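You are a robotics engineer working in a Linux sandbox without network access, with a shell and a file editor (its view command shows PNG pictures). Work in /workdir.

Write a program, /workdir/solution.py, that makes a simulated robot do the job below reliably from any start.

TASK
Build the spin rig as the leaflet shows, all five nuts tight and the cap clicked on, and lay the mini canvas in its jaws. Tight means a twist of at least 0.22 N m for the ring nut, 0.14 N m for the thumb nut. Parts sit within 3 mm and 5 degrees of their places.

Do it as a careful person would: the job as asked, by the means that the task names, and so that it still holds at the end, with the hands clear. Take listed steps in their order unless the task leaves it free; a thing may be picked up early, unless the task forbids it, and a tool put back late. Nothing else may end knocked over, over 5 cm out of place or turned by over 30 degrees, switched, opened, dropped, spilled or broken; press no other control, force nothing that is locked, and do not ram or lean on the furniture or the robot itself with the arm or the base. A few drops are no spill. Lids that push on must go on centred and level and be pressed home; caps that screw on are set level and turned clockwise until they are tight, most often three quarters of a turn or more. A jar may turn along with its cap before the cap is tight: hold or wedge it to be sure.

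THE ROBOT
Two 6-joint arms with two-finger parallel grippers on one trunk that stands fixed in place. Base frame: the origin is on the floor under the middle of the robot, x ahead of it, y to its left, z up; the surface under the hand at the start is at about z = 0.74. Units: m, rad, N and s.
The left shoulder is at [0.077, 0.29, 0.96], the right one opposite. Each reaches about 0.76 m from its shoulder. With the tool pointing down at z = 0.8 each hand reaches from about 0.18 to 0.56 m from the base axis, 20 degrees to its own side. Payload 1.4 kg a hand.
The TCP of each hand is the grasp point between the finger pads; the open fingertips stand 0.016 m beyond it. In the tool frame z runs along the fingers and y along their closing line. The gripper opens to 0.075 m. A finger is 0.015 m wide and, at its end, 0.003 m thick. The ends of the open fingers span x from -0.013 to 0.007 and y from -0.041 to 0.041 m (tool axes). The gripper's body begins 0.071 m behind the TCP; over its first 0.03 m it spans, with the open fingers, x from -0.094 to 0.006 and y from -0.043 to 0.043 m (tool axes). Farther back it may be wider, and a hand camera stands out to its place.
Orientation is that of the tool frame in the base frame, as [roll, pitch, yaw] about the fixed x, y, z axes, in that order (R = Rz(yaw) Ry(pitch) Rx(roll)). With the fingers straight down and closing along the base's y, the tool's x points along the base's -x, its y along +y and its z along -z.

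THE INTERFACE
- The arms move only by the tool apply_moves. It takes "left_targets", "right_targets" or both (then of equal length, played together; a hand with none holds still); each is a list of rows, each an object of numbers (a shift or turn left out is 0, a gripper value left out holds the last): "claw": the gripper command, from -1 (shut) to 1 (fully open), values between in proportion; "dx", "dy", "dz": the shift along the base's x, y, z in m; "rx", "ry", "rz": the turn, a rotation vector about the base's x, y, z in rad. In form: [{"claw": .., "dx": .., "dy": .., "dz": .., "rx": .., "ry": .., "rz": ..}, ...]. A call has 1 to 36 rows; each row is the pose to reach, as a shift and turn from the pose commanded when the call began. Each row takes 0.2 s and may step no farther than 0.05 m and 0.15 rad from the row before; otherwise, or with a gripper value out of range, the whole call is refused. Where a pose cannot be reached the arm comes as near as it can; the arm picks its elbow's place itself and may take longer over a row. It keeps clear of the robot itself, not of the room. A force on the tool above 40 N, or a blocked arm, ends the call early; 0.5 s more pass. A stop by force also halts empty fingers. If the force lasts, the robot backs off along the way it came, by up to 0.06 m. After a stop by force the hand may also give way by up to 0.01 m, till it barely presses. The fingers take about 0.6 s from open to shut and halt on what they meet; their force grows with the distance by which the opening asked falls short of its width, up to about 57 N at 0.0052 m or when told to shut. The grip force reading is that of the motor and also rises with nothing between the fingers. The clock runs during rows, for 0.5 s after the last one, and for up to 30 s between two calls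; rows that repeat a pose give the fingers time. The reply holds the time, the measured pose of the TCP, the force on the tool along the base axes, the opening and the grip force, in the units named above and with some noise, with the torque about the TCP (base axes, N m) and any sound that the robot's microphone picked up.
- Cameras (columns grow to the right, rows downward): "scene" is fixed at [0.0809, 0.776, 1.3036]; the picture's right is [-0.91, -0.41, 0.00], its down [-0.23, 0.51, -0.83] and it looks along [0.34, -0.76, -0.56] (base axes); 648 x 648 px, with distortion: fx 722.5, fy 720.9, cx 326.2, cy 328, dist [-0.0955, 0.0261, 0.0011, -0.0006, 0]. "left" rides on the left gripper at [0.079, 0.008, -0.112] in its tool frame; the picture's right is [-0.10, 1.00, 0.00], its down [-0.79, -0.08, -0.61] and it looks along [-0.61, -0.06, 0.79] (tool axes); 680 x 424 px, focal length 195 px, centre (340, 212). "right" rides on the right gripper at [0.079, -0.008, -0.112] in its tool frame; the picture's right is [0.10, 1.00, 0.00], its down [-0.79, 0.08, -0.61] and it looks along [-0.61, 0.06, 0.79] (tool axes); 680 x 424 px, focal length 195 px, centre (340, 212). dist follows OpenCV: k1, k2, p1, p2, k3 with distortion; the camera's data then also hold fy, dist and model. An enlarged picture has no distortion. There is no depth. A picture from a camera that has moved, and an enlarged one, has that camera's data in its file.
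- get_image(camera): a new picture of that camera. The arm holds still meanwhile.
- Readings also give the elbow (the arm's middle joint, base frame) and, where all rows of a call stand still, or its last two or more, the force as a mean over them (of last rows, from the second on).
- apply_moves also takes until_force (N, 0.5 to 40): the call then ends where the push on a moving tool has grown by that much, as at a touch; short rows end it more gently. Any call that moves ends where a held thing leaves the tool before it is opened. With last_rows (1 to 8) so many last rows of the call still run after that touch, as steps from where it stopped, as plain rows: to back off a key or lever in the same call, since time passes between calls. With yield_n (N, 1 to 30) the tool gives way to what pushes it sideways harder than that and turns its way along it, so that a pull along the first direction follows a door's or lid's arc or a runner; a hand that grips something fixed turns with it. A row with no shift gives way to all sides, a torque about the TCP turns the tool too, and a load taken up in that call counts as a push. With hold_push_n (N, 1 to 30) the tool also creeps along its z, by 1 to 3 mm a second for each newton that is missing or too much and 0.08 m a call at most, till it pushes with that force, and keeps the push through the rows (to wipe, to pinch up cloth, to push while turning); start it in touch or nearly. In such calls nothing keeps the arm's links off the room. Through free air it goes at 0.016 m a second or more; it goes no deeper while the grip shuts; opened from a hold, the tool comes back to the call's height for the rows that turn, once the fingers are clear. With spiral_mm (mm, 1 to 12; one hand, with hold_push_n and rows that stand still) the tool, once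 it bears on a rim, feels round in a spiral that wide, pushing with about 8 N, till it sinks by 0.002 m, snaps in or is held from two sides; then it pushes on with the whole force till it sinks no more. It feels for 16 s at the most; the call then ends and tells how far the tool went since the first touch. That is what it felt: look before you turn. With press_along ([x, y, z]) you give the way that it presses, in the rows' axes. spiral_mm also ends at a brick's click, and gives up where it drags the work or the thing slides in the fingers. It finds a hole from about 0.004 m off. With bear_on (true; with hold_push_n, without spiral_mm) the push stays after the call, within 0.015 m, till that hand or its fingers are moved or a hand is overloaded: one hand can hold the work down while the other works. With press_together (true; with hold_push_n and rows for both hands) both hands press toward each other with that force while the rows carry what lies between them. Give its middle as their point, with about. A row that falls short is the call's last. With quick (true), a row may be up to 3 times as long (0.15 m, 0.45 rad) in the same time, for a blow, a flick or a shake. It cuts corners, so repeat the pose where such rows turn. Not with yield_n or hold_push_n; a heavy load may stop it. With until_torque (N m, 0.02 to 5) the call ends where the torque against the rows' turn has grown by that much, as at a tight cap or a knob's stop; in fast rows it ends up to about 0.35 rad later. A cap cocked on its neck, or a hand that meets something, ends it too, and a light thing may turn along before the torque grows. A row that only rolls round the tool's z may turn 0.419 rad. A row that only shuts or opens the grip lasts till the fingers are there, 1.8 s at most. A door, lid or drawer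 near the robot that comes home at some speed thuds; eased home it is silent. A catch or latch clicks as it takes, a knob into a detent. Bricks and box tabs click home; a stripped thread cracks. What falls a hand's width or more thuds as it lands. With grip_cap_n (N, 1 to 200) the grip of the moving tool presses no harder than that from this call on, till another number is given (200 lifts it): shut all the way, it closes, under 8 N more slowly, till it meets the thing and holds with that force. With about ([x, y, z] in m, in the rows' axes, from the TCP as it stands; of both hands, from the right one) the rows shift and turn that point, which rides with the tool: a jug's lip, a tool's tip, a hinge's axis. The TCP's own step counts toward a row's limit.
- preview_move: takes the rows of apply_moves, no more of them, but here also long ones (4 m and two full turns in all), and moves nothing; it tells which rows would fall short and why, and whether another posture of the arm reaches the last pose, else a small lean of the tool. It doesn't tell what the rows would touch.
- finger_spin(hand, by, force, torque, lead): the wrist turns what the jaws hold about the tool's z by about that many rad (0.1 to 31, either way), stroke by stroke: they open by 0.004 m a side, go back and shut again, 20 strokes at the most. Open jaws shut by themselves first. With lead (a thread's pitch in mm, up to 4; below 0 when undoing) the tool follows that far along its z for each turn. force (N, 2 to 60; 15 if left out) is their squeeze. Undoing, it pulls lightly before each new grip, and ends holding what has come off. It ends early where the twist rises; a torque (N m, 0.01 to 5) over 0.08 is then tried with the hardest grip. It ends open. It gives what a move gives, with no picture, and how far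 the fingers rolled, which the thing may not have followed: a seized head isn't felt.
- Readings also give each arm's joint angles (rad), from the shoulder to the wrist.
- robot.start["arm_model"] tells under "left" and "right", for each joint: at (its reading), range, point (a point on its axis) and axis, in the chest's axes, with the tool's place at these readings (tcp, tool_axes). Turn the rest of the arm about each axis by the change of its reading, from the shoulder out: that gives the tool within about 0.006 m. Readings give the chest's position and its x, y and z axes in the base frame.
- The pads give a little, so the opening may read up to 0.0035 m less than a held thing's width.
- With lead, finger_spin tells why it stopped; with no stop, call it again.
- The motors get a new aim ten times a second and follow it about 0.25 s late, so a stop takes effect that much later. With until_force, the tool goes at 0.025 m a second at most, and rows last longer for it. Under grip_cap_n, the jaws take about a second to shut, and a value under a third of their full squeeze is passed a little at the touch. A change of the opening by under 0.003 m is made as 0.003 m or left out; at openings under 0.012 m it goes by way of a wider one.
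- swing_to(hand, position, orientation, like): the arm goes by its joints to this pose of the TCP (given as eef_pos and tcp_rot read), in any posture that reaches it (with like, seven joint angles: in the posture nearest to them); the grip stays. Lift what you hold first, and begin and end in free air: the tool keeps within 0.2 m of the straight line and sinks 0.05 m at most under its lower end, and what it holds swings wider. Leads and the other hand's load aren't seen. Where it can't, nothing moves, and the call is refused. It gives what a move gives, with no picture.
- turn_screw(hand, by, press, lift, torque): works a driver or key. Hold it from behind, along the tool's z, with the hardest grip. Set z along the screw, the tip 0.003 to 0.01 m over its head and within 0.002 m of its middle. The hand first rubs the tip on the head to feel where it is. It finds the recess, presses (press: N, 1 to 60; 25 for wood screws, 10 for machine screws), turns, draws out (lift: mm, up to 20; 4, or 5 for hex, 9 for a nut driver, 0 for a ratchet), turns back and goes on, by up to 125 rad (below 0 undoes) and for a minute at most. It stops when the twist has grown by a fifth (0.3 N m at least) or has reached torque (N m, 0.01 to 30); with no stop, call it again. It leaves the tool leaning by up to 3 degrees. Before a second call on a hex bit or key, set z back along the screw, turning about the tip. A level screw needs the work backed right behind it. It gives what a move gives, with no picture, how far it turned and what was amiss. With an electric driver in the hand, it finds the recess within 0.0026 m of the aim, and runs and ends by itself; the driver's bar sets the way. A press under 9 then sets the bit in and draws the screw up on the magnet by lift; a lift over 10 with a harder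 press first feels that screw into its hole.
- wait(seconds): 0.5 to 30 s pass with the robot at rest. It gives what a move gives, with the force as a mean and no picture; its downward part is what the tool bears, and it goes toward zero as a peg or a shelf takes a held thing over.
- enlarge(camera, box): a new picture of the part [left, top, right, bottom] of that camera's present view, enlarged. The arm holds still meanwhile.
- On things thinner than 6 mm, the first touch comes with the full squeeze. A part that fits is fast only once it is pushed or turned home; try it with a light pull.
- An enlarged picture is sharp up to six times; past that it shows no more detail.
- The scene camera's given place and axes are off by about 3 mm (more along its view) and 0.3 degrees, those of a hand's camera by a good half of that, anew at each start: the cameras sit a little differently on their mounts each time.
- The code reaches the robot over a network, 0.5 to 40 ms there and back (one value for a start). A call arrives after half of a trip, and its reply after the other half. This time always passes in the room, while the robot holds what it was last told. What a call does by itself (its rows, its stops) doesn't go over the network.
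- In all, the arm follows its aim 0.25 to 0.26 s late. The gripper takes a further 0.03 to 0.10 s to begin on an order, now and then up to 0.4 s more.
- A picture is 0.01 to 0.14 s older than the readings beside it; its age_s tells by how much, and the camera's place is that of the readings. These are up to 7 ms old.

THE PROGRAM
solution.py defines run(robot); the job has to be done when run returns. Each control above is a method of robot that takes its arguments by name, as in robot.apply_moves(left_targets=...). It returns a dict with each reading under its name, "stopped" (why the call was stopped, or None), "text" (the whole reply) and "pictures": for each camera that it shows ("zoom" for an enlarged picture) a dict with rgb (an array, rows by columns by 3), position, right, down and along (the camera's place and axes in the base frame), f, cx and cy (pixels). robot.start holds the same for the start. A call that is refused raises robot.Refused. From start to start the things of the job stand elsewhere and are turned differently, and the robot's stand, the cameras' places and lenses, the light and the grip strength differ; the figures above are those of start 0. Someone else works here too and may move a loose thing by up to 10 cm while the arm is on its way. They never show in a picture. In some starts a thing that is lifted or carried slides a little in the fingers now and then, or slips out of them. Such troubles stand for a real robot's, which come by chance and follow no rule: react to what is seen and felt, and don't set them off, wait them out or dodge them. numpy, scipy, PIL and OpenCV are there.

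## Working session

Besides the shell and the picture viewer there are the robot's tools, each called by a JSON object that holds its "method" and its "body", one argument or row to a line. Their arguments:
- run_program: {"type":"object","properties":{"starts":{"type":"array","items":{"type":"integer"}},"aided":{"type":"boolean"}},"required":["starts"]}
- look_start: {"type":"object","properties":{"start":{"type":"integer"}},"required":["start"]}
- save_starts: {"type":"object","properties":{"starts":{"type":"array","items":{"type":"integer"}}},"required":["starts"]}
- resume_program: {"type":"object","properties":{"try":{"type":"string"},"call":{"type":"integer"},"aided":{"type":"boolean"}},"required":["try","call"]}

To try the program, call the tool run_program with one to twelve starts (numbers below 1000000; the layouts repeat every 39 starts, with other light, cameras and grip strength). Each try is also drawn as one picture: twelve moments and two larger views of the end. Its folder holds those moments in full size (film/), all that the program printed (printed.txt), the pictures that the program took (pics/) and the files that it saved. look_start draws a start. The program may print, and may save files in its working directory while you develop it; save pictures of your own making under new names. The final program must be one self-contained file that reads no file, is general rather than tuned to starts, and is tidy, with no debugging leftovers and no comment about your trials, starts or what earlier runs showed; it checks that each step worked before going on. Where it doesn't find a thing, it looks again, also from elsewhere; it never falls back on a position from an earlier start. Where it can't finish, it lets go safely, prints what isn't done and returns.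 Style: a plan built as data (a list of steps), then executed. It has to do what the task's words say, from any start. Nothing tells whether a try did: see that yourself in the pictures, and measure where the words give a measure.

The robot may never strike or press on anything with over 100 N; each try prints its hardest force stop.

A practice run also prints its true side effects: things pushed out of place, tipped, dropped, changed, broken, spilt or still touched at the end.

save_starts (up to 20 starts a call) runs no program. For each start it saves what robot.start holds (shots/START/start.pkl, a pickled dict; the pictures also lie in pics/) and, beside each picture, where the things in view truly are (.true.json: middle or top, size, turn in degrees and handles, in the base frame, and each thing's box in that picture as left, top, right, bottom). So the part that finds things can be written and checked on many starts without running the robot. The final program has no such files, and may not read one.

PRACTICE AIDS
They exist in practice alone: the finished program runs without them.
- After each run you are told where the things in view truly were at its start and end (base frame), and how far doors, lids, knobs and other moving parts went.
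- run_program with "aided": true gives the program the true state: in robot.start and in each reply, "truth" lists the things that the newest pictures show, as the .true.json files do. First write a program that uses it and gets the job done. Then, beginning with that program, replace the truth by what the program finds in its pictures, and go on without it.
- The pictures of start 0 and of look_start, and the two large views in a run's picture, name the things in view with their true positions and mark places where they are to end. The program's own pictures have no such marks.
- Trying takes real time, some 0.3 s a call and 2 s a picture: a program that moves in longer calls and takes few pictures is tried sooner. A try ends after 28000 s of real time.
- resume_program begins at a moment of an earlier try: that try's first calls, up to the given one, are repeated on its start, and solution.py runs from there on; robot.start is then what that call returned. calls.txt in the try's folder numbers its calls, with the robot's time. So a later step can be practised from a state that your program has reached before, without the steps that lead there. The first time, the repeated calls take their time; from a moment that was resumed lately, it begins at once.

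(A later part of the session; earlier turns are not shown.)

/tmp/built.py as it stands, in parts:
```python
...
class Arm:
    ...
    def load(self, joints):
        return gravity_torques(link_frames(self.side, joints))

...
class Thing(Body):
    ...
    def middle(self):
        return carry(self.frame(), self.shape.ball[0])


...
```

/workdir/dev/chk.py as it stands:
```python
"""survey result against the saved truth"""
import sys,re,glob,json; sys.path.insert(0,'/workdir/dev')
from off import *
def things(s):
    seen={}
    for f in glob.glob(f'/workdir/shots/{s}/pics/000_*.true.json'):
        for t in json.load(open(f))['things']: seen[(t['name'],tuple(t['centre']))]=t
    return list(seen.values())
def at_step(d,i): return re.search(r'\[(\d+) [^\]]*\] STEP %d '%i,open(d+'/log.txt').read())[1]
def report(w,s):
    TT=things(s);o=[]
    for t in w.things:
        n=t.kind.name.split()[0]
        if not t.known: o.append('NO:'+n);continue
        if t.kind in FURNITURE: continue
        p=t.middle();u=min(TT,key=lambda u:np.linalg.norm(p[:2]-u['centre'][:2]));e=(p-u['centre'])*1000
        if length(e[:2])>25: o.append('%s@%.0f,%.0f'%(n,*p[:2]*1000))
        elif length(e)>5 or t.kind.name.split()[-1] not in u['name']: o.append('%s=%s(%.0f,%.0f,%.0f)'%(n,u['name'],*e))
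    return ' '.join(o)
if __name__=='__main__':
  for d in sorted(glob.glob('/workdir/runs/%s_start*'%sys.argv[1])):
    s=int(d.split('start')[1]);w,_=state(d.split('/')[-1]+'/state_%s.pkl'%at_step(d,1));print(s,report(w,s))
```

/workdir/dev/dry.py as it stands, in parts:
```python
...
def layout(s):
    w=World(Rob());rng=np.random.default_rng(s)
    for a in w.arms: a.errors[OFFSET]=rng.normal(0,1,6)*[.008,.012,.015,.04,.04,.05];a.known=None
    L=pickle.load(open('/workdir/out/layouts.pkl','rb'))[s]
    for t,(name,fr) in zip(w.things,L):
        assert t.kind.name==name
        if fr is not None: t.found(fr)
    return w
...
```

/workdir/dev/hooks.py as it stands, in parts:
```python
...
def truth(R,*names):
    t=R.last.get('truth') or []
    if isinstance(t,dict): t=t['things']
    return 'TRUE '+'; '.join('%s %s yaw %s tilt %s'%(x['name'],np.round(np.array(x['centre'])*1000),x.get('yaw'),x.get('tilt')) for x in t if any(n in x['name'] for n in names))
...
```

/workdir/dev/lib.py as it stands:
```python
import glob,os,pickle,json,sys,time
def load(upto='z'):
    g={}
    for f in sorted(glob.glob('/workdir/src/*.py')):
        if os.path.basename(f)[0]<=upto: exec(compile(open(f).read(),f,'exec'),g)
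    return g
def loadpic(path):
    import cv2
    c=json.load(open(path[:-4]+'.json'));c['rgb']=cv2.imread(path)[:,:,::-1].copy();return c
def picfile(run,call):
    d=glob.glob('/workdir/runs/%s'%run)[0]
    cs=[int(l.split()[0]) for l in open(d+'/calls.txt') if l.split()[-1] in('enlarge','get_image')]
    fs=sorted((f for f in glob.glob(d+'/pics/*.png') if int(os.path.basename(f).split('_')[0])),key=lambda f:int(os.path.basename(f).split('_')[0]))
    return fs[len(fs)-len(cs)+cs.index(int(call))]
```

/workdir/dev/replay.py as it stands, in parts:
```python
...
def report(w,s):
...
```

```bash
cd /workdir && cat src/m_handle.py src/j_move.py
```

```text
# ---------------------------------------------------------------- taking and setting down

PIVOTS = np.array([0, 20, -20, 40, -40, 60, -60, 80, -80]) * DEG
SLIDING = np.array([2 * MM, 0.3 * MM, 2.5 * MM, 1.5 * DEG, 9 * DEG, 1.5 * DEG])


def spot_of(thing, margin=0.012):
    return thing.middle(), thing.shape.ball[1] + margin


def neighbours(world, thing):
    """What a thing rests on, and may be fitted together with it."""
    return [world.one(BOARD)] if thing.kind.on_rib(thing.frame()) and world.one(BOARD).known else []


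def scan_rotor(world, arm):
    """Tries all turns of the rotor that look different on a picture, and takes the one that meets clearly the most edges."""
    hub = world.one(HUB)
    parts = [part for part in world.rotor() if part.kind in BARS] or [hub]
    radius = parts[0].shape.ball[1]
    view, back = close_up(arm, hub.middle(), radius + 0.03), inverse(arm.camera.frame())
    view = view.level(int(np.log2(max(view.focal * radius / length(carry(back, hub.middle())) / 60, 1))))
    blockers = [item for item in world.blockers(arm, world.rotor()) if item[0].ball[1] > 0.021]
    angles, merits = np.arange(-90 / len(parts), 90 / len(parts)) * DEG, []
    for angle in angles:
        with hub.turned(angle):
            edges = [visible_edges(Term(view, part.shape, back @ part.frame(), blockers), 2.0) for part in parts]
        merits.append(sum(np.sum(view.edginess(pixels[None], normals) - 0.2) for _, pixels, normals in edges if len(pixels)))
    LOG('scan', angles[np.argmax(merits)] / DEG, np.max(merits) - np.median(merits))
    if np.max(merits) > np.median(merits) + 12:
        hub.local = hub.local @ upright(0, 0, 0, angles[np.argmax(merits)])


def watch_rig(world, arm, spot, also=(), rocking=0.35):
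    """Fits the rig, and what else is named, to a close-up of a (point, radius) spot.

    Returns the picture and those of the things named that did not fit well.
    """
    for effort, (yaw, tilt, enough) in enumerate(((1.5, rocking, 0.6), (9, 1.5, 0.6), (3, 1.0, 0.55), (1.5, 1.0, 0.45))):
        if effort:
            world.belief.fade(arm.slot[WOBBLE], 1, 0.008)
        if effort == 2 and world.rotor():
            world.settle_rotor()
            scan_rotor(world, arm)
        world.loosen_rotor(yaw, tilt)
        view = close_up(arm, *spot)
        shown = in_sight(world, arm, view, [thing for thing in world.things if thing.fitted and thing not in also], 6)
        if not shown and not also:
            return view, []
        sighting = world.sight(arm, [view], list(also) + shown)
        telling = [thing for thing in shown if thing.kind in BARS + (JAW,)] or shown
        weights = [sighting.count[thing] * (0.3 if thing.kind is JAW else 1) for thing in telling]
        support = np.average([sighting.support[thing] for thing in telling] + [1], weights=weights + [1])
        if support > enough:
            doubtful = world.doubtful(sighting, also)
            world.believe(sighting, but=doubtful)
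            return view, doubtful
        LOG('  RIG?', effort, support)
    base = world.one(BASE)
    if not find_again(world, arm, base):
        base.found(base.frame())
    raise Trouble('the rig was not where it had been')


def servo(arm, target, observe, point, tolerance):
    """Looks and moves till the tool is on the pose that target gives, as judged at a point in the tool's axes. Tells whether it is."""
    for allowed in tolerance * np.array([1, 1, 1.3, 1.7, 2.2, 3]):
        observe()
        miss = carry(target(), point) - carry(arm.frame(), point)
        tilt = length(gap(target(), arm.frame())[3:])
        LOG('  servo', miss * 1000, 'tilt %.1f' % (tilt / DEG))
        if length(miss[:2]) < allowed and abs(miss[2]) < 1.3 * allowed and tilt < 1.5 * DEG * allowed / tolerance:
            return True
        if length(miss) > 0.02 or tilt > 15 * DEG:
            break
        glide(arm, target(), 0.008)
    return False


def inspect(world, arm, thing):
    """Has a close look at a thing, and finds it again if it is not where it was."""
    if thing.fitted:
        watch_rig(world, arm, (carry(arm.frame(), (0, 0, 0.02)), 0.08))
        return
    view, frames = close_up(arm, *spot_of(thing, 0.02)), [thing.frame()]
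    sighting = world.sight(arm, [view], [thing] + neighbours(world, thing))
    if not world.doubtful(sighting, [thing]):
        world.believe(sighting)
        return
    if thing.kind.on_rib(thing.frame()):
        frames += [upright(*thing.middle()[:2], TABLE_Z, yaw) @ thing.kind.usual[yaw > 0] @ upright(0, 0, 0, yaw_of(frames[0]) - yaw)
                   for yaw in range(7)]
    support = world.refit(arm, view, thing, frames, thing.kind.doubts_at(thing.frame(), 4))
    if support < 0.65 and thing.kind in APT_TO_LEAN:
        support = world.refit(arm, view, thing, [raised(thing.frame(), 0.003)] * 3, ASKEW)
    if support < SEEN:
        find_again(world, arm, thing)
        raise Trouble('the %s was not where it had been' % thing.kind.name)


def refit_held(world, arm, view):
    """Finds how the held thing has slid or pivoted in the fingers."""
    pad = arm.frame() @ pose((0, 0, PAD_POINT))
    frames = [pad @ pose(rotation=turn((0, angle, 0))) @ inverse(pad) @ arm.held.frame() for angle in PIVOTS]
    if world.refit(arm, view, arm.held, frames, SLIDING) < 0.8 * SEEN:
        raise Trouble('the %s does not sit well in the fingers' % arm.held.kind.name)


def watch_held(world, arm):
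    view = close_up(arm, *spot_of(arm.held))
    sighting = world.sight(arm, [view], [arm.held])
    if world.doubtful(sighting, [arm.held]):
        refit_held(world, arm, view)
    else:
        world.believe(sighting)


def stand_before(world, arm, thing, grasp):
    """Takes the hand, opened as far as a grasp needs, to before a thing."""
    arm.open_to(grasp.width + 2 * FINGER_GAP)
    go_before(world, arm, backed(thing.frame() @ grasp.tool, STANDOFF))


def approach(world, thing, choice, onward):
    """Takes a hand to before the thing, and tells which grasp is best now that it has been seen from near."""
    for _ in range(3):
        arm, fallen = choice.arm, thing.has_fallen()
        LOG('approach', thing.kind.name, arm.side, 'cost %.2f' % choice.cost, choice.index)
        stand_before(world, arm, thing, choice.grasp)
        inspect(world, arm, thing)
        if thing.has_fallen() != fallen:
            raise Trouble('the %s does not lie as it did' % thing.kind.name)
        choice = best_pick(world, thing, onward, [arm]) or best_pick(world, thing, onward, world.arms)
        if choice is None:
            raise NoRoom('the %s cannot be taken as it lies' % thing.kind.name)
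        if choice.arm is arm and length(gap(thing.frame() @ choice.grasp.tool, arm.frame())[3:]) < 0.6:
            break
    return choice


def close_in(world, arm, thing, target, tolerance):
    """Looks and moves till the open fingers stand round a thing."""
    if not servo(arm, target, lambda: inspect(world, arm, thing), (0, 0, PAD_POINT), tolerance):
        raise Trouble('the fingers did not get round the %s' % thing.kind.name)


def reach_round(world, arm, thing, grasp):
    """Brings the open fingers round a thing."""
    def target(distance=0.0):
        return backed(thing.frame() @ grasp.tool, distance)
    arm.open_to(grasp.width + 2 * FINGER_GAP)
    travel(world, arm, arm.joints_for(target(STANDOFF)))
    glide(arm, target(0.022))
    close_in(world, arm, thing, lambda: target(0.022), 0.0025)
    glide(arm, target(), 0.008)
    close_in(world, arm, thing, target, 0.0014)
    arm.grasp = grasp


def shut_on(arm, thing, force):
    arm.shut(force)
    LOG('  shut %.1f of %.1f' % (arm.opening * 1000, arm.grasp.width * 1000))
    if arm.opening < 0.004 and not thing.fitted:
        thing.lose()
    if not -0.0045 < arm.opening - arm.grasp.width < 0.001 + 0.04 * arm.grasp.dip:
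        raise Trouble('the %s is not between the fingers as it should be' % thing.kind.name)


def grip(world, arm, thing, grasp):
    reach_round(world, arm, thing, grasp)
    shut_on(arm, thing, grasp.force)


def take_in_hand(arm, thing):
    """Notes that the gripped thing now rides with the hand, squared and centred by the pads."""
    nominal = inverse(dipped(arm.grasp.tool, -arm.grasp.dip))
    step = gap(inverse(arm.frame()) @ thing.frame(), nominal) * (1, 0, 1, 0, 1, 0)
    thing.put(arm, arm.frame() @ nudged(nominal, step), np.array([1 * MM, 0.3 * MM, 0.8 * MM, 2 * DEG, 2 * DEG, 1.5 * DEG]))
    arm.held, thing.fitted, thing.screwed, thing.tight = thing, False, 0.0, False


def pick(world, thing, choice, onward):
    """Takes a loose thing up, and tells how it was taken."""
    choice = approach(world, thing, choice, onward)
    arm = choice.arm
    grip(world, arm, thing, choice.grasp)
    take_in_hand(arm, thing)
    if thing.kind is CANVAS:
        glide(arm, raised(arm.frame(), 0.03 + 0.19 * choice.grasp.dip), 0.006)
    elif thing.frame()[2, 3] > TABLE_Z + 0.025:
        back_off(world, arm)
    else:
        draw_away(world, arm, STANDOFF)
    watch_held(world, arm)
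    LOG('  in hand', gap(thing.local, inverse(arm.grasp.tool)) * ([1000] * 3 + [57.3] * 3))
    return choice


def as_held(arm):
    return arm.grasp._replace(tool=inverse(arm.held.local))
# ---------------------------------------------------------------- moving without touching anything

AMPLE = 0.04
FINGER_GAP = 0.006
STANDOFF = 0.05
PARK = {'left': hand_pose((0.24, 0.47, 0.98), 0.5), 'right': hand_pose((0.24, -0.47, 0.98), -0.5)}
TRUNK = [(PLATFORM, np.eye(4), 0.002), (PEDESTALS, np.eye(4), 0.0)]
Mover = namedtuple('Mover', 'shape frames spacing margin')


def hand_movers(frames, tools, opening):
    """The solids of an arm in many postures, with how finely they are checked and how much room they want."""
    movers = [Mover(ARM_LINKS[link], frames[:, link], 0.025, 0.008) for link in (2, 3)]
    movers += [Mover(PALM, tools, 0.012, 0.003), Mover(CAMERA_STALK, tools, 0.012, 0.006)]
    for sign in FINGERS:
        fingers = tools @ pose((0, sign * opening / 2, 0))
        movers += [Mover(FINGERS[sign], fingers, 0.004, 0.0), Mover(FINGER_ROOTS[sign], fingers, 0.012, 0.003)]
    return movers


def arm_solids(world, arm):
    return [(shape, frame, 0.012) for shape, frame in world.robot_solids(arm) + [(CAMERA_STALK, arm.frame())]]


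def obstacles(world, arm, but=()):
    """All that this arm must keep clear of, but for the things named, what it holds, and an idle arm, which can make way."""
    solids = [(thing.shape, thing.frame(), 0.008 if thing.kind is STAND else 0.0) for thing in world.things
              if thing.known and thing not in but and not thing.rides_on(arm)]
    return solids + TRUNK + world.spared + (arm_solids(world, arm.partner) if arm.partner.grasp else [])


def room(movers, solids, floor=True, caution=1.0):
    """For each posture the least room, beyond this share of the margins, between the movers and the solids or the table."""
    least = np.full(len(movers[0].frames), AMPLE)
    middles = np.array([carry(frame, shape.ball[0]) for shape, frame, _ in solids])
    radii = np.array([shape.ball[1] + margin for shape, _, margin in solids])
    for shape, frames, spacing, margin in movers:
        points, (middle, radius), margin = shape.skin(spacing), shape.ball, caution * margin
        if floor:
            least = np.minimum(least, (frames[:, 2, :3] @ points.T).min(axis=1) + frames[:, 2, 3] - TABLE_Z - margin)
        centres = frames[:, :3, :3] @ middle + frames[:, :3, 3]
        apart = np.linalg.norm(centres[:, None] - middles, axis=2) - radii - radius - margin
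        for index in np.flatnonzero((apart < least[:, None]).any(axis=0)):
            solid, frame, extra = solids[index]
            back, extra = inverse(frame), caution * extra
            near = (solid.distance(carry(back, centres)) - radius - margin - extra < least) & (least > -0.02)
            if near.any():
                local = back @ frames[near]
                spots = points @ local[:, :3, :3].transpose(0, 2, 1) + local[:, None, :3, 3]
                close = np.linalg.norm(spots - solid.ball[0], axis=2) < solid.ball[1] + AMPLE
                distances = np.full(close.shape, np.inf)
                distances[close] = solid.distance(spots[close])
                least[near] = np.minimum(least[near], distances.min(axis=1) - margin - extra)
    return least


def hand_room(arm, joints, opening, solids):
    """The room that an arm has in many postures. The robot shuns its trunk by the motors' angles, so these count too."""
    read = link_frames(arm.side, joints - arm.twist(joints))
    return np.minimum(room(hand_movers(link_frames(arm.side, joints), arm.tool_at(joints), opening), solids, True, arm.caution),
                      room(hand_movers(read, read[:, 6], opening), TRUNK, False))


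def room_on_way(world, arm, joints):
    solids = obstacles(world, arm) + arm_solids(world, arm.partner)
    least = hand_room(arm, joints, arm.opening, solids)
    if arm.held:
        least = np.minimum(least, room([Mover(arm.held.shape, arm.tool_at(joints) @ arm.held.local, 0.006, 0.0)], solids))
    return least


def finger_room(world, arm):
    return room([Mover(finger.shape, finger.frame()[None], 0.004, 0.0) for finger in arm.fingers.values()], obstacles(world, arm))[0]


def stride(arm, start, end):
    """How many full rows lie between two postures."""
    tools = tool_frame(arm.side, np.linspace(start, end, 5))
    steps = np.array([gap(b, a) for a, b in zip(tools, tools[1:])])
    return 4 * max(np.linalg.norm(steps[:, :3], axis=1).max() / ROW_SHIFT, np.linalg.norm(steps[:, 3:], axis=1).max() / ROW_TURN)


def eased(count):
    """Shares of a way in count steps that start and end gently."""
    even = np.linspace(0, 1, count + 1)[1:]
    return 0.5 * even + 0.25 * (1 - np.cos(np.pi * even))


def route(world, arm, goal):
    """Postures between which the arm can go straight, by its joints, from where it is to goal."""
    ends = np.array([arm.joints(), goal])
    rooms, tools = room_on_way(world, arm, ends), arm.tool_at(ends)
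    wanted = np.minimum(0.015, rooms - 0.2 * np.abs(rooms) - 0.001)
    for attempt in range(0 if rooms[0] > -0.002 else 4, 200):
        vias = []
        if attempt:
            level = max(tools[:, 2, 3]) + world.rng.uniform(0, min(0.02 * attempt, 0.16))
            asides = world.rng.normal(0, 0.0004 * attempt * (attempt % 2), (2, 3)) * (1, 1, 0)
            vias = np.array([arm.joints_for(shifted(tool, aside + (level - tool[2, 3]) * UP)) for tool, aside in zip(tools, asides)])
            wander = world.rng.normal(0, max(attempt - 12, 0) * 0.005, 6)
            vias = list(arm.in_range([vias[0], vias.mean(axis=0) + wander, vias[1]] if attempt > 12 else vias))
        corners = [ends[0]] + vias + [goal]
        way = np.vstack([np.linspace(a, b, int(3 * stride(arm, a, b)) + 2) for a, b in zip(corners, corners[1:])])
        from_ends = np.linalg.norm(arm.tool_at(way)[:, None, :3, 3] - tools[:, :3, 3], axis=2)
        rise = np.interp(attempt, (30, 150), (0.2, 0.03))
        if (room_on_way(world, arm, way) >= np.minimum((wanted + rise * from_ends).min(axis=1), 0.015)).all():
            return corners
    raise NoRoom('no free way for the %s arm' % arm.side)


def checked(arm, done):
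    """Raises Trouble unless a move ran to its end with its load still in the fingers."""
    if arm.held and arm.opening < arm.grasp.width - 0.005:
        thing, arm.held, arm.grasp = arm.held, None, None
        thing.lose()
        raise Dropped('the %s slipped out of the fingers' % thing.kind.name)
    if not done:
        raise Trouble('the %s arm was stopped on its way' % arm.side)


def travel(world, arm, goal):
    """Takes the arm to these joint angles through free air."""
    if np.abs(goal - arm.joints()).max() > 0.004:
        corners = route(world, arm, goal)
        path = [a + np.outer(eased(int(1.5 * stride(arm, a, b)) + 2), b - a) for a, b in zip(corners, corners[1:])]
        checked(arm, arm.follow(np.vstack(path)))
        if arm.held:
            arm.held.doubt(doubts(0.3, 0.3, 0.7, 0.3))


def line_to(arm, tool, pace):
    """Joint angles for a straight move of the tool, at most pace far a row."""
    start = arm.frame()
    step = gap(tool, start)
    count = int(1.3 * max(length(step[:3]) / pace, length(step[3:]) / (8 * pace))) + 1
    return arm.joints_for(np.array([nudged(start, share * step) for share in eased(count)]))


def glide(arm, tool, pace=0.015, **options):
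    """Takes the tool straight to this pose."""
    checked(arm, arm.follow(line_to(arm, tool, pace), **options))


def backed(tools, distance):
    return tools @ pose((0, 0, -distance))


def raised(tools, distance):
    return pose(distance * UP) @ tools


def draw_away(world, arm, lift):
    """Lifts the hand, edging away from what stands close and out from under what hangs over its load."""
    def way(aside):
        far = length(aside) > 0.02
        corners = [0 * UP] + [0.008 * UP, aside + 0.008 * UP] * far + [aside + lift * UP]
        shifts = [a + share * (b - a) for a, b in zip(corners, corners[1:]) for share in eased(int(length(b - a) / 0.009) + 2)]
        return arm.joints_for(np.array([shifted(arm.frame(), shift) for shift in shifts]))

    def merit(aside):
        rooms = np.minimum(room_on_way(world, arm, way(aside)), 0.01)
        return rooms.mean() + 3 * min(rooms[2:].min(), 0) - 0.04 * length(aside) + min(arm.leeway(way(aside)).min() - 0.02, 0)
    ring = np.array([(np.cos(a), np.sin(a), 0) for a in np.arange(8) * np.pi / 4])
    aside = max([0 * UP, *(0.018 * ring)], key=merit)
    if room_on_way(world, arm, way(aside))[2:].min() < 0.001:
        aside = max([aside, *(0.045 * ring), *(0.08 * ring)], key=merit)
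    checked(arm, arm.follow(way(aside)))


def open_hand(arm):
    if arm.held:
        arm.held.put(None, arm.held.frame(), doubts(1.5, 1.5, 2, 2))
    arm.held = arm.grasp = None
    if arm.claw == -1:
        arm.open_to(max(arm.opening, 0.014) + 2 * FINGER_GAP)


def let_go(arm):
    """Opens the fingers and draws the hand back."""
    open_hand(arm)
    glide(arm, backed(arm.frame(), STANDOFF))


def back_off(world, arm):
    """Takes a hand into free air: an empty one backward, a full one upward till its load is off the rig's pegs."""
    if arm.held:
        *aside, height = carry(inverse(world.one(BASE).frame()), arm.held.frame()[:3, 3])
        wanted = 0.115 if length(aside) < 0.14 else 0.04
        if height < wanted - 0.005:
            glide(arm, raised(arm.frame(), wanted - height), 0.005, free=False)
    elif arm.grasp or arm.claw == -1 or finger_room(world, arm) < 0.01:
        let_go(arm)


def park(world, arm):
    travel(world, arm, arm.in_range(arm.joints_for(PARK[arm.side])))
```

```bash
cd /workdir && cat /tmp/dry.txt; cat dev/dry.py | head -150; cat dev/replay.py; cat dev/mklay.py
```

```text
"""dry run of the planner with ideal motion and sight: dry.py LAYOUT..."""
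import sys,json,glob,time,os; sys.path.insert(0,'/workdir/dev')
from chk import *
import pickle
NAMES={'round rig base':BASE,'bearing washer':WASHER,'ball cage':CAGE,'splash sleeve':SLEEVE,'bronze bush':BUSH,'rig hub':HUB,'lower cross bar':LOWER_BAR,'upper cross bar':UPPER_BAR,'wide clamp washer':WIDE_WASHER,'canvas jaw':JAW,'mini canvas':CANVAS,'ring nut':RING_NUT}
class Rob:
    class Refused(Exception): pass
    start=pickle.load(open('/workdir/shots/0/start.pkl','rb'));n=0
S={'t':0,'pics':0,'hits':[],'w':None}
def follow(a,path,rest=2,free=True,bend=None,**k):
    w=S['w'];path=np.asarray(path);S['t']+=0.2*(len(path)+rest)+.5;who=[sys._getframe(i).f_code.co_name for i in (1,2,3)]
    lee=a.leeway(path).min()
    if lee<0: S['hits'].append('%s LIMIT %.2f %s'%(S['i'],lee,who[1]))
    if 'travel' not in who and who[:2]!=['roll','turn_rotor']:
        near=[t for t in w.things if t.known and t.shape.distance(carry(inverse(t.frame())@a.frame(),[(0,0,PAD_POINT)]))[0]<.002]
        r=hand_room(a,path[::2],a.opening,obstacles(w,a,near)+arm_solids(w,a.partner)).min()
        if r<-0.0019: S['hits'].append('%s hit %.0f %s'%(S['i'],r*1000,who[1]))
    q=a.in_range(path[-1],0);a.take_stance(q-a.twist(q),np.zeros(6),a.opening);return True
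def fingers(a,**k):
    S['t']+=1.3;a.take_stance(a.motors,a.last_way,a.grasp.width-.001 if a.claw==-1 else (a.claw+1)/2*.075)
def picture(a,box=None): S['pics']+=1;return a.lens
m.Arm.torque=m.Arm.force=np.zeros(3)
def stroke2(arm,nut,angle,step):
    roll(arm,nut.frame(),-angle);return height_over_seat(nut,step)<step.pitch*angle/2/np.pi
m.Arm.follow=follow;m.Arm.work_fingers=fingers;m.Arm.picture=picture;m.wring=stroke2
m.World.sight=lambda w,arm,views,bodies,*a,**k:Sighting(None,None,None,None,dict.fromkeys(bodies,1.),dict.fromkeys(bodies,100))
m.World.believe=lambda w,s,*a,**k:list(s.support);m.in_sight=lambda w,a,v,things,most:things[:most]
m.scan_rotor=lambda w,a:None;m.Mating.press=lambda s:True;m.Mating.feel_height=lambda s:None
def layout(s):
    w=World(Rob());rng=np.random.default_rng(s)
    for a in w.arms: a.errors[OFFSET]=rng.normal(0,1,6)*[.008,.012,.015,.04,.04,.05];a.known=None
    L=pickle.load(open('/workdir/out/layouts.pkl','rb'))[s]
    for t,(name,fr) in zip(w.things,L):
        assert t.kind.name==name
        if fr is not None: t.found(fr)
    return w
def one(s,first=1,w=None):
    f=open('/workdir/out/dry/%d.txt'%s,'w',buffering=1);tr=[]
    def log(*a):
        print('[%.0fs c%.0f]'%(S['t'],time.process_time()-c0),*a,file=f)
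        if a[0]=='TROUBLE': tr.append('%d %s'%(S['i'],a[1].split("'")[1]))
        if a[0].startswith(('set down','turn rotor')): marks.append('%s%d'%(a[0][0],S['i']))
    m.LOG=log;m.CHECKPOINT=lambda *a:None;m.TRACE=hooks.tb;m.print=lambda *a:None;m.ATTEMPTS=4;c0=time.process_time();marks=[]
    S.update(t=0,pics=0,hits=[],i=0);w=S['w']=w or layout(s);res='OK'
    try:
        for a in w.arms: park(w,a)
        for i,step in list(enumerate(PLAN+[STAND_BACK]))[first:]:
            S['i']=i;log('STEP',i,step);os.chdir('/workdir/out/dry');hooks.save(m,w,'%d'%s,i)
            if not m.accomplish(w,step): res='FAILED %d %s'%(i,step);break
    except Exception: res='CRASH '+hooks.tb()
    return '%d %s %.0fs pics %d cpu %.0f %s | %s | %s'%(s,res,S['t'],S['pics'],time.process_time()-c0,' '.join(marks),'; '.join(dict.fromkeys(tr)),'; '.join(dict.fromkeys(S['hits']))[:200])
def saved(s): return hooks.restore(m,Rob(),'/workdir/out/dry/state_%d.pkl'%s)
def again(s):
    w,i=saved(s);return one(s,i,w)
if __name__=='__main__':
    from multiprocessing import Pool
    os.makedirs('/workdir/out/dry',exist_ok=True);ag=sys.argv[1]=='again'
    for l in Pool(2).imap(again if ag else one,[int(a) for a in sys.argv[1+ag:]]): print(l,flush=True)
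"""replays the survey on the recorded pictures of runs"""
import sys; sys.path.insert(0,'/workdir/dev')
from chk import *
import lib,os,time,itertools
class Out(Exception): pass
def replay(d):
    run=d.split('/')[-1];w,_=state(run+'/state_0.pkl');mounts=[a.camera.local.copy() for a in w.arms]
    fs=[f for f in sorted(glob.glob(d+'/pics/*.png')) if '/000_' not in f]
    for a,f in zip(w.arms,fs):
        a.picture=lambda box=None,f=f:View.of(lib.loadpic(f));find_camera(w,a)
    fs=list(itertools.takewhile(lambda f:'zoom' not in f,fs[2:]))[:-1]
    groups=[list(g) for _,g in itertools.groupby(fs,key=lambda f:'left' in f)];used=[0];allshots=[]
    def tour(world,vp):
        if len(groups)<2: raise Out
        shots=[];used[0]+=1
        for i,a in enumerate(w.arms):
            for f in groups.pop(0):
                p=lib.loadpic(f);cam=pose(p['position'],Rotation.from_matrix(np.column_stack([p['right'],p['down'],p['along']])).as_matrix())
                q=solve_joints(a.side,cam@inverse(mounts[i]));a.take_stance(q,np.sign(q-a.motors),0.075);v=View.of(p);a.picture=lambda box=None:v
                shots+=m.look_round(w,a)
            a.take_stance(a.in_range(a.joints_for(PARK[a.side])),np.zeros(6),0.075)
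        allshots.extend(shots)
        return shots
    m.tour=tour;t=time.process_time()
    try: m.survey(w,[t for t in w.things if t.kind in KIT])
    except Out: pass
    return w,allshots,used[0],time.process_time()-t
def report(w,s):
    TT=things(s);o=[];K=[t for t in w.things if t.known and t.kind in KIT]
    P=np.array([t.middle() for t in K]);U=[min(TT,key=lambda u:np.linalg.norm(p[:2]-u['centre'][:2])) for p in P];E=(P-[u['centre'] for u in U])*1000
    ok=np.linalg.norm(E,axis=1)<20;A=np.c_[P[:,:2],np.ones(len(P))];E-=A@np.linalg.lstsq(A[ok],E[ok],rcond=None)[0]
    for t,u,e,p in zip(K,U,E,P):
        n=t.kind.name.split()[0]
        if length(e[:2])>25: o.append('%s@%.0f,%.0f'%(n[0] if n=='thumb' else n,*p[:2]*1000))
        elif length(e)>4 or t.kind.name.split()[-1] not in u['name']: o.append('%s=%s(%.0f,%.0f,%.0f)'%(n,u['name'],*e))
    return ' '.join(['NO:'+t.kind.name for t in w.things if not t.known]+o)
def one(d):
    so=m.share_out;L=[]
    def so2(things,guesses,least):
        so(things,guesses,least)
        for t in things:
            if t.known:
                g=[g for g in guesses if g.kind is t.kind];own=[x.merit for x in g if np.allclose(x.frame,t.frame())][0]
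                oth=[x.merit for x in g if all(length(x.frame[:2,3]-u.frame()[:2,3])>0.03 for u in things if u.known)]
                if own<1.0 or oth and not t.kind.large: L.append('%s %.2f'%(t.kind.name,own)+('/%.2f'%max(oth) if oth else ''))
    m.share_out=so2
    try: return one_(d)+' | '+', '.join(L)
    finally: m.share_out=so
def one_(d):
    s=int(d.split('start')[1]);w,sh,n,t=replay(d);return '%d stages %d cpu %.0f %s'%(s,n,t,report(w,s%39))
if __name__=='__main__':
    from multiprocessing import Pool
    for l in Pool(2).imap(one,[d for a in sys.argv[1:] for d in sorted(glob.glob('/workdir/runs/%s*'%a))]): print(l)
"""layouts for dry runs: from surveys (mklay.py replay RUN | state RUN)"""
import sys; sys.path.insert(0,'/workdir/dev')
from replay import *
import pickle
P='/workdir/out/layouts.pkl'
def get(d):
    w=replay(d)[0] if sys.argv[1]=='replay' else state(d.split('/')[-1]+'/state_%s.pkl'%at_step(d,1))[0]
    return int(d.split('start')[1])%39,[(t.kind.name,t.frame() if t.known else None) for t in w.things]
if __name__=='__main__':
    from multiprocessing import Pool
    L=pickle.load(open(P,'rb')) if os.path.exists(P) else {}
    L.update(Pool(2).map(get,glob.glob('/workdir/runs/%s*'%sys.argv[2])));pickle.dump(L,open(P,'wb'));print(sorted(L))
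```

```bash
cd /workdir && cat dev/chk.py | head -40; cat dev/play2.py; cat dev/rep.py; cat dev/off.py; cat > /tmp/t1.py <<'E'
import sys; sys.path.insert(0,'/workdir/dev')
from replay import *
import dry
for s in range(39):
    try: print(s, report(dry.layout(s),s))
    except Exception as e: print(s,'ERR',e)
E
python /tmp/t1.py
```

```text
"""survey result against the saved truth"""
import sys,re,glob,json; sys.path.insert(0,'/workdir/dev')
from off import *
def things(s):
    seen={}
    for f in glob.glob(f'/workdir/shots/{s}/pics/000_*.true.json'):
        for t in json.load(open(f))['things']: seen[(t['name'],tuple(t['centre']))]=t
    return list(seen.values())
def at_step(d,i): return re.search(r'\[(\d+) [^\]]*\] STEP %d '%i,open(d+'/log.txt').read())[1]
def report(w,s):
    TT=things(s);o=[]
    for t in w.things:
        n=t.kind.name.split()[0]
        if not t.known: o.append('NO:'+n);continue
        if t.kind in FURNITURE: continue
        p=t.middle();u=min(TT,key=lambda u:np.linalg.norm(p[:2]-u['centre'][:2]));e=(p-u['centre'])*1000
        if length(e[:2])>25: o.append('%s@%.0f,%.0f'%(n,*p[:2]*1000))
        elif length(e)>5 or t.kind.name.split()[-1] not in u['name']: o.append('%s=%s(%.0f,%.0f,%.0f)'%(n,u['name'],*e))
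    return ' '.join(o)
if __name__=='__main__':
  for d in sorted(glob.glob('/workdir/runs/%s_start*'%sys.argv[1])):
    s=int(d.split('start')[1]);w,_=state(d.split('/')[-1]+'/state_%s.pkl'%at_step(d,1));print(s,report(w,s))
"""exact offline replay of a recorded run from a checkpoint up to a call: w=replay(run,call)"""
import sys,glob,re,os;sys.path.insert(0,'/workdir/dev')
from off import *
import rep
class Stop(BaseException): pass
class Tape:
    class Refused(Exception): pass
    def __init__(s,run,stop=10**9):
        s.run,s.o,s.n,s.stop=run,rep.load(run),0,stop;d='/workdir/runs/'+run
        cs=[i for i,x in enumerate(s.o) if x and x[0] in('enlarge','get_image')]
        fs=sorted((f for f in glob.glob(d+'/pics/*.png') if int(os.path.basename(f).split('_')[0])),key=lambda f:int(os.path.basename(f).split('_')[0]))
        s.files=dict(zip(cs[::-1],fs[::-1]));s.start=hooks.pickle.load(open(d+'/start.pkl','rb'))
    def view(s,n): return View.of(s.pic(n))
    def pic(s,n): return dict(next(iter(s.o[n][2]['pictures'].values())),rgb=cv2.imread(s.files[n])[:,:,::-1].copy())
    def __getattr__(s,k):
        def g(**a):
            if s.n>=s.stop: raise Stop()
            s.n+=1;name,args,r=s.o[s.n]
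            if name!=k: print('MISMATCH',s.n,name,k);raise Stop()
            return dict(r,pictures={'zoom':s.pic(s.n)}) if s.n in s.files else r
        return g
def checkpoint(run,call):
    n=max(x for x in (int(re.search(r'_(\d+)\.pkl',f)[1]) for f in glob.glob('/workdir/runs/%s/state_*.pkl'%run)) if x<=call)
    T=Tape(run,call);w,i=hooks.restore(m,T,'/workdir/runs/%s/state_%d.pkl'%(run,n));return w,i,T
def replay(run,call,log=False):
    w,i,T=checkpoint(run,call);m.LOG=(lambda *a:print(T.n,*a)) if log else (lambda *a:None);m.CHECKPOINT=lambda *a:None;m.TRACE=hooks.tb
    try: m.execute(w,m.PLAN[i:])
    except Stop: pass
    m.LOG=print
    return w,T
def show(sg,bodies): return ' '.join('%s:%.2f/%d:%.1f'%(b.kind.name.split()[-1],sg.support[b],sg.count[b],1000*length(sg.fit.steps[i,:3])) for i,b in enumerate(bodies))
import pickle,numpy as np
def load(run):
    f=open('/workdir/runs/%s/replies.pkl'%run,'rb');o=[]
    try:
        while 1:
            x=pickle.load(f)
            if isinstance(x[2],dict): o.append(x)
    except EOFError:pass
    return [None]+o
def truth(r):
    t=r.get('truth') or []
    return t['things'] if isinstance(t,dict) else t
"""offline: restore a checkpoint without a robot"""
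import sys,glob; sys.path.insert(0,'/workdir/dev')
import hooks,lib
m=hooks.module();globals().update({k:v for k,v in m.__dict__.items() if not k.startswith('__')})
m.LOG=print
class Fake: n=0
def state(path): return hooks.restore(m,Fake(),glob.glob('/workdir/runs/'+path)[0])
def pic(path): return View.of(lib.loadpic(glob.glob('/workdir/runs/'+path)[0]))
def why(w,arm,tool,opening,solids=None):
    """limiting factor of one hand pose"""
    q=arm.joints_for(tool)[None];o=[]
    if arm.leeway(q)[0]<.03: mo=q[0]-arm.errors[OFFSET];return 'j%d'%(1+np.minimum(mo-JOINT_LOW,JOINT_HIGH-mo).argmin())
    names={id(k.shape):k.name for k in KIT+FURNITURE};solids=solids or obstacles(w,arm)
    for n,mv in zip('fore wrist palm cam fing root fing root'.split(),hand_movers(link_frames(arm.side,q),arm.tool_at(q),opening)):
        if room([mv],TRUNK[1:])[0]<=0: o.append(n+'-floor')
        o+=[n+'-'+names.get(id(s[0]),'robot') for s in solids if room([mv],[s],False)[0]<=0]
    return o[0] if o else ('ok' if hand_room(arm,q,opening,solids)[0]>0 else 'read-trunk')
def plan_view(w,extra=(),sc=900):
    im=np.full((int(.85*sc),int(1.3*sc),3),255,np.uint8)
    def dots(P,c):
        for p in P: cv2.circle(im,(int((.7-p[1])*sc),int((.9-p[0])*sc)),1,c,-1)
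    dots(PLATFORM.skin(.02),(160,160,160))
    for i,t in enumerate(w.things):
        if t.known: dots(carry(t.frame(),t.shape.skin(.012 if t.kind is STAND else .004)),{'yellow':(0,180,220),'blue':(220,60,0),'red':(0,0,220),'dark':(40,40,40),'white':(200,200,150)}.get(t.kind.colour,(130,130,130)))
    for shape,fr in extra: dots(carry(fr,shape.skin(.012)),(0,160,0))
    return im
0 t@484,396 t@282,372 t@340,345 t@177,11 cap@506,-269
1 t@262,586 t@187,481 t@521,458 t@385,583 cap@212,86
2 t@447,272 t@472,381 t@392,475 t@340,468 cap@431,-120
3 t@255,481 t@474,259 t@190,147 t@631,407 cap@466,-83
4 t@358,77 t@544,120 t@423,118 t@503,81 cap@364,-187
5 t@350,-13 t@283,362 t@392,377 t@522,312 cap@533,37
6 t@274,292 t@377,472 t@183,254 t@537,323 cap@395,-210
7 t@215,160 t@289,387 t@504,54 t@515,16 cap@225,-106
8 t@374,474 t@324,232 t@467,249 t@262,450 cap@535,74
9 t@647,204 t@381,39 t@506,301 t@525,-79 cap@599,-30
10 bearing=bearing washer(-4,2,1) t@295,494 t@175,319 t@347,485 t@682,-553 cap@403,-73
11 t@466,496 t@333,412 t@310,458 t@709,429 cap@298,57
12 t@526,208 t@222,350 t@416,330 t@504,327 cap@373,-218
13 t@462,400 t@456,442 t@241,396 t@306,420 cap@514,-145
14 t@416,461 t@640,438 t@461,183 t@612,376 cap@293,88
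15 bearing=bearing washer(1,5,-5) t@485,437 t@554,410 t@398,466 t@530,171 cap@501,-288
16 t@331,300 t@414,11 t@531,203 t@446,205 cap@240,-68
17 jaw@644,493 t@386,399 t@398,355 t@504,337 t@716,351 cap@654,-374
18 t@599,517 t@277,42 t@407,242 t@525,169 cap@420,-275
19 t@534,138 t@286,96 t@430,328 t@334,305 cap@578,-142
20 ERR min() iterable argument is empty
21 ERR min() iterable argument is empty
22 ERR min() iterable argument is empty
23 ERR min() iterable argument is empty
24 ERR min() iterable argument is empty
25 ERR min() iterable argument is empty
26 ERR min() iterable argument is empty
27 ERR min() iterable argument is empty
28 ERR min() iterable argument is empty
29 ERR min() iterable argument is empty
30 ERR min() iterable argument is empty
31 ERR min() iterable argument is empty
32 ERR min() iterable argument is empty
33 ERR min() iterable argument is empty
34 ERR min() iterable argument is empty
35 ERR min() iterable argument is empty
36 ERR min() iterable argument is empty
37 ERR min() iterable argument is empty
38 ERR min() iterable argument is empty
```

```bash
cd /workdir && cat > /tmp/t1.py <<'E'
import sys; sys.path.insert(0,'/workdir/dev')
from replay import *
import replay as R, rep, pickle
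import dry
TR={}
for d in sorted(glob.glob('/workdir/runs/06[01]_start*')):
    s=int(d.split('start')[1]);seen={}
    for x in rep.load(d.split('/')[-1])[1:]:
        for t in rep.truth(x[2]): seen.setdefault((t['name'],tuple(np.round(t['centre'],2))),t)
    TR[s]=list(seen.values());R.things=lambda s:TR[s]
    w=dry.layout(s)
    P=np.array([t.middle() for t in w.things if t.known])
    print(s, len(seen), R.report(w,s), '| unmatched:',[(t['name'],np.round(t['centre'],3).tolist()) for t in TR[s] if np.linalg.norm(P[:,:2]-t['centre'][:2],axis=1).min()>0.025])
pickle.dump(TR,open('/workdir/out/truths2.pkl','wb'))
E
python /tmp/t1.py
```

```text
10 16 bearing=bearing washer(-4,2,1) t@295,494 t@175,319 t@347,485 t@682,-553 cap@403,-73 | unmatched: []
17 16 jaw@644,493 t@386,399 t@398,355 t@504,337 t@716,351 cap@654,-374 | unmatched: [('canvas jaw', [0.66, -0.272, 0.76])]
20 16 base=round rig base(-5,0,-0) upper=upper cross bar(-5,5,-0) jaw@566,340 t@277,22 t@435,291 t@555,89 t@349,306 cap@378,118 | unmatched: [('upper cross bar', [0.378, 0.384, 0.753]), ('canvas jaw', [0.71, -0.23, 0.76])]
21 17 t@560,171 t@346,358 t@539,334 t@501,29 | unmatched: []
22 16 t@541,482 t@495,416 t@445,225 t@526,196 cap@432,-33 | unmatched: []
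23 16 t@396,362 t@484,122 t@396,186 t@546,99 cap@532,-224 | unmatched: []
24 16 NO:leaflet stand t@388,446 t@414,240 t@325,397 t@463,358 cap@462,-270 | unmatched: []
25 16 t@382,327 t@331,100 t@379,384 t@417,129 cap@440,69 | unmatched: []
26 16 t@382,350 t@447,178 t@559,434 t@546,174 cap@286,-67 | unmatched: []
27 16 t@313,107 t@381,89 t@524,299 t@572,34 cap@250,-11 | unmatched: []
28 16 jaw=canvas jaw(-3,2,0) wide=wide clamp washer(1,4,-1) t@406,272 t@520,223 t@447,-140 t@445,237 cap@604,-447 | unmatched: []
29 16 t@604,424 t@536,401 t@283,139 t@350,471 cap@583,-339 | unmatched: []
30 16 t@372,276 t@458,226 t@610,-87 t@687,36 cap@486,-259 | unmatched: []
31 16 t@468,79 t@556,93 t@330,281 t@414,239 cap@436,-326 | unmatched: []
32 16 t@264,145 t@253,358 t@413,390 t@338,348 cap@322,-94 | unmatched: []
33 16 t@298,389 t@544,361 t@321,108 t@479,391 cap@556,-402 | unmatched: []
34 16 t@266,222 t@506,90 t@275,341 t@362,387 cap@615,-264 | unmatched: []
35 16 t@443,54 t@225,-38 t@358,261 t@228,5 cap@579,-57 | unmatched: []
36 16 t@658,210 t@594,-8 t@465,234 t@564,219 cap@445,-259 | unmatched: []
37 16 t@528,245 t@297,285 t@447,250 t@264,-25 cap@345,-342 | unmatched: []
38 16 t@420,357 t@448,408 t@278,361 t@595,315 cap@532,-62 | unmatched: []
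```

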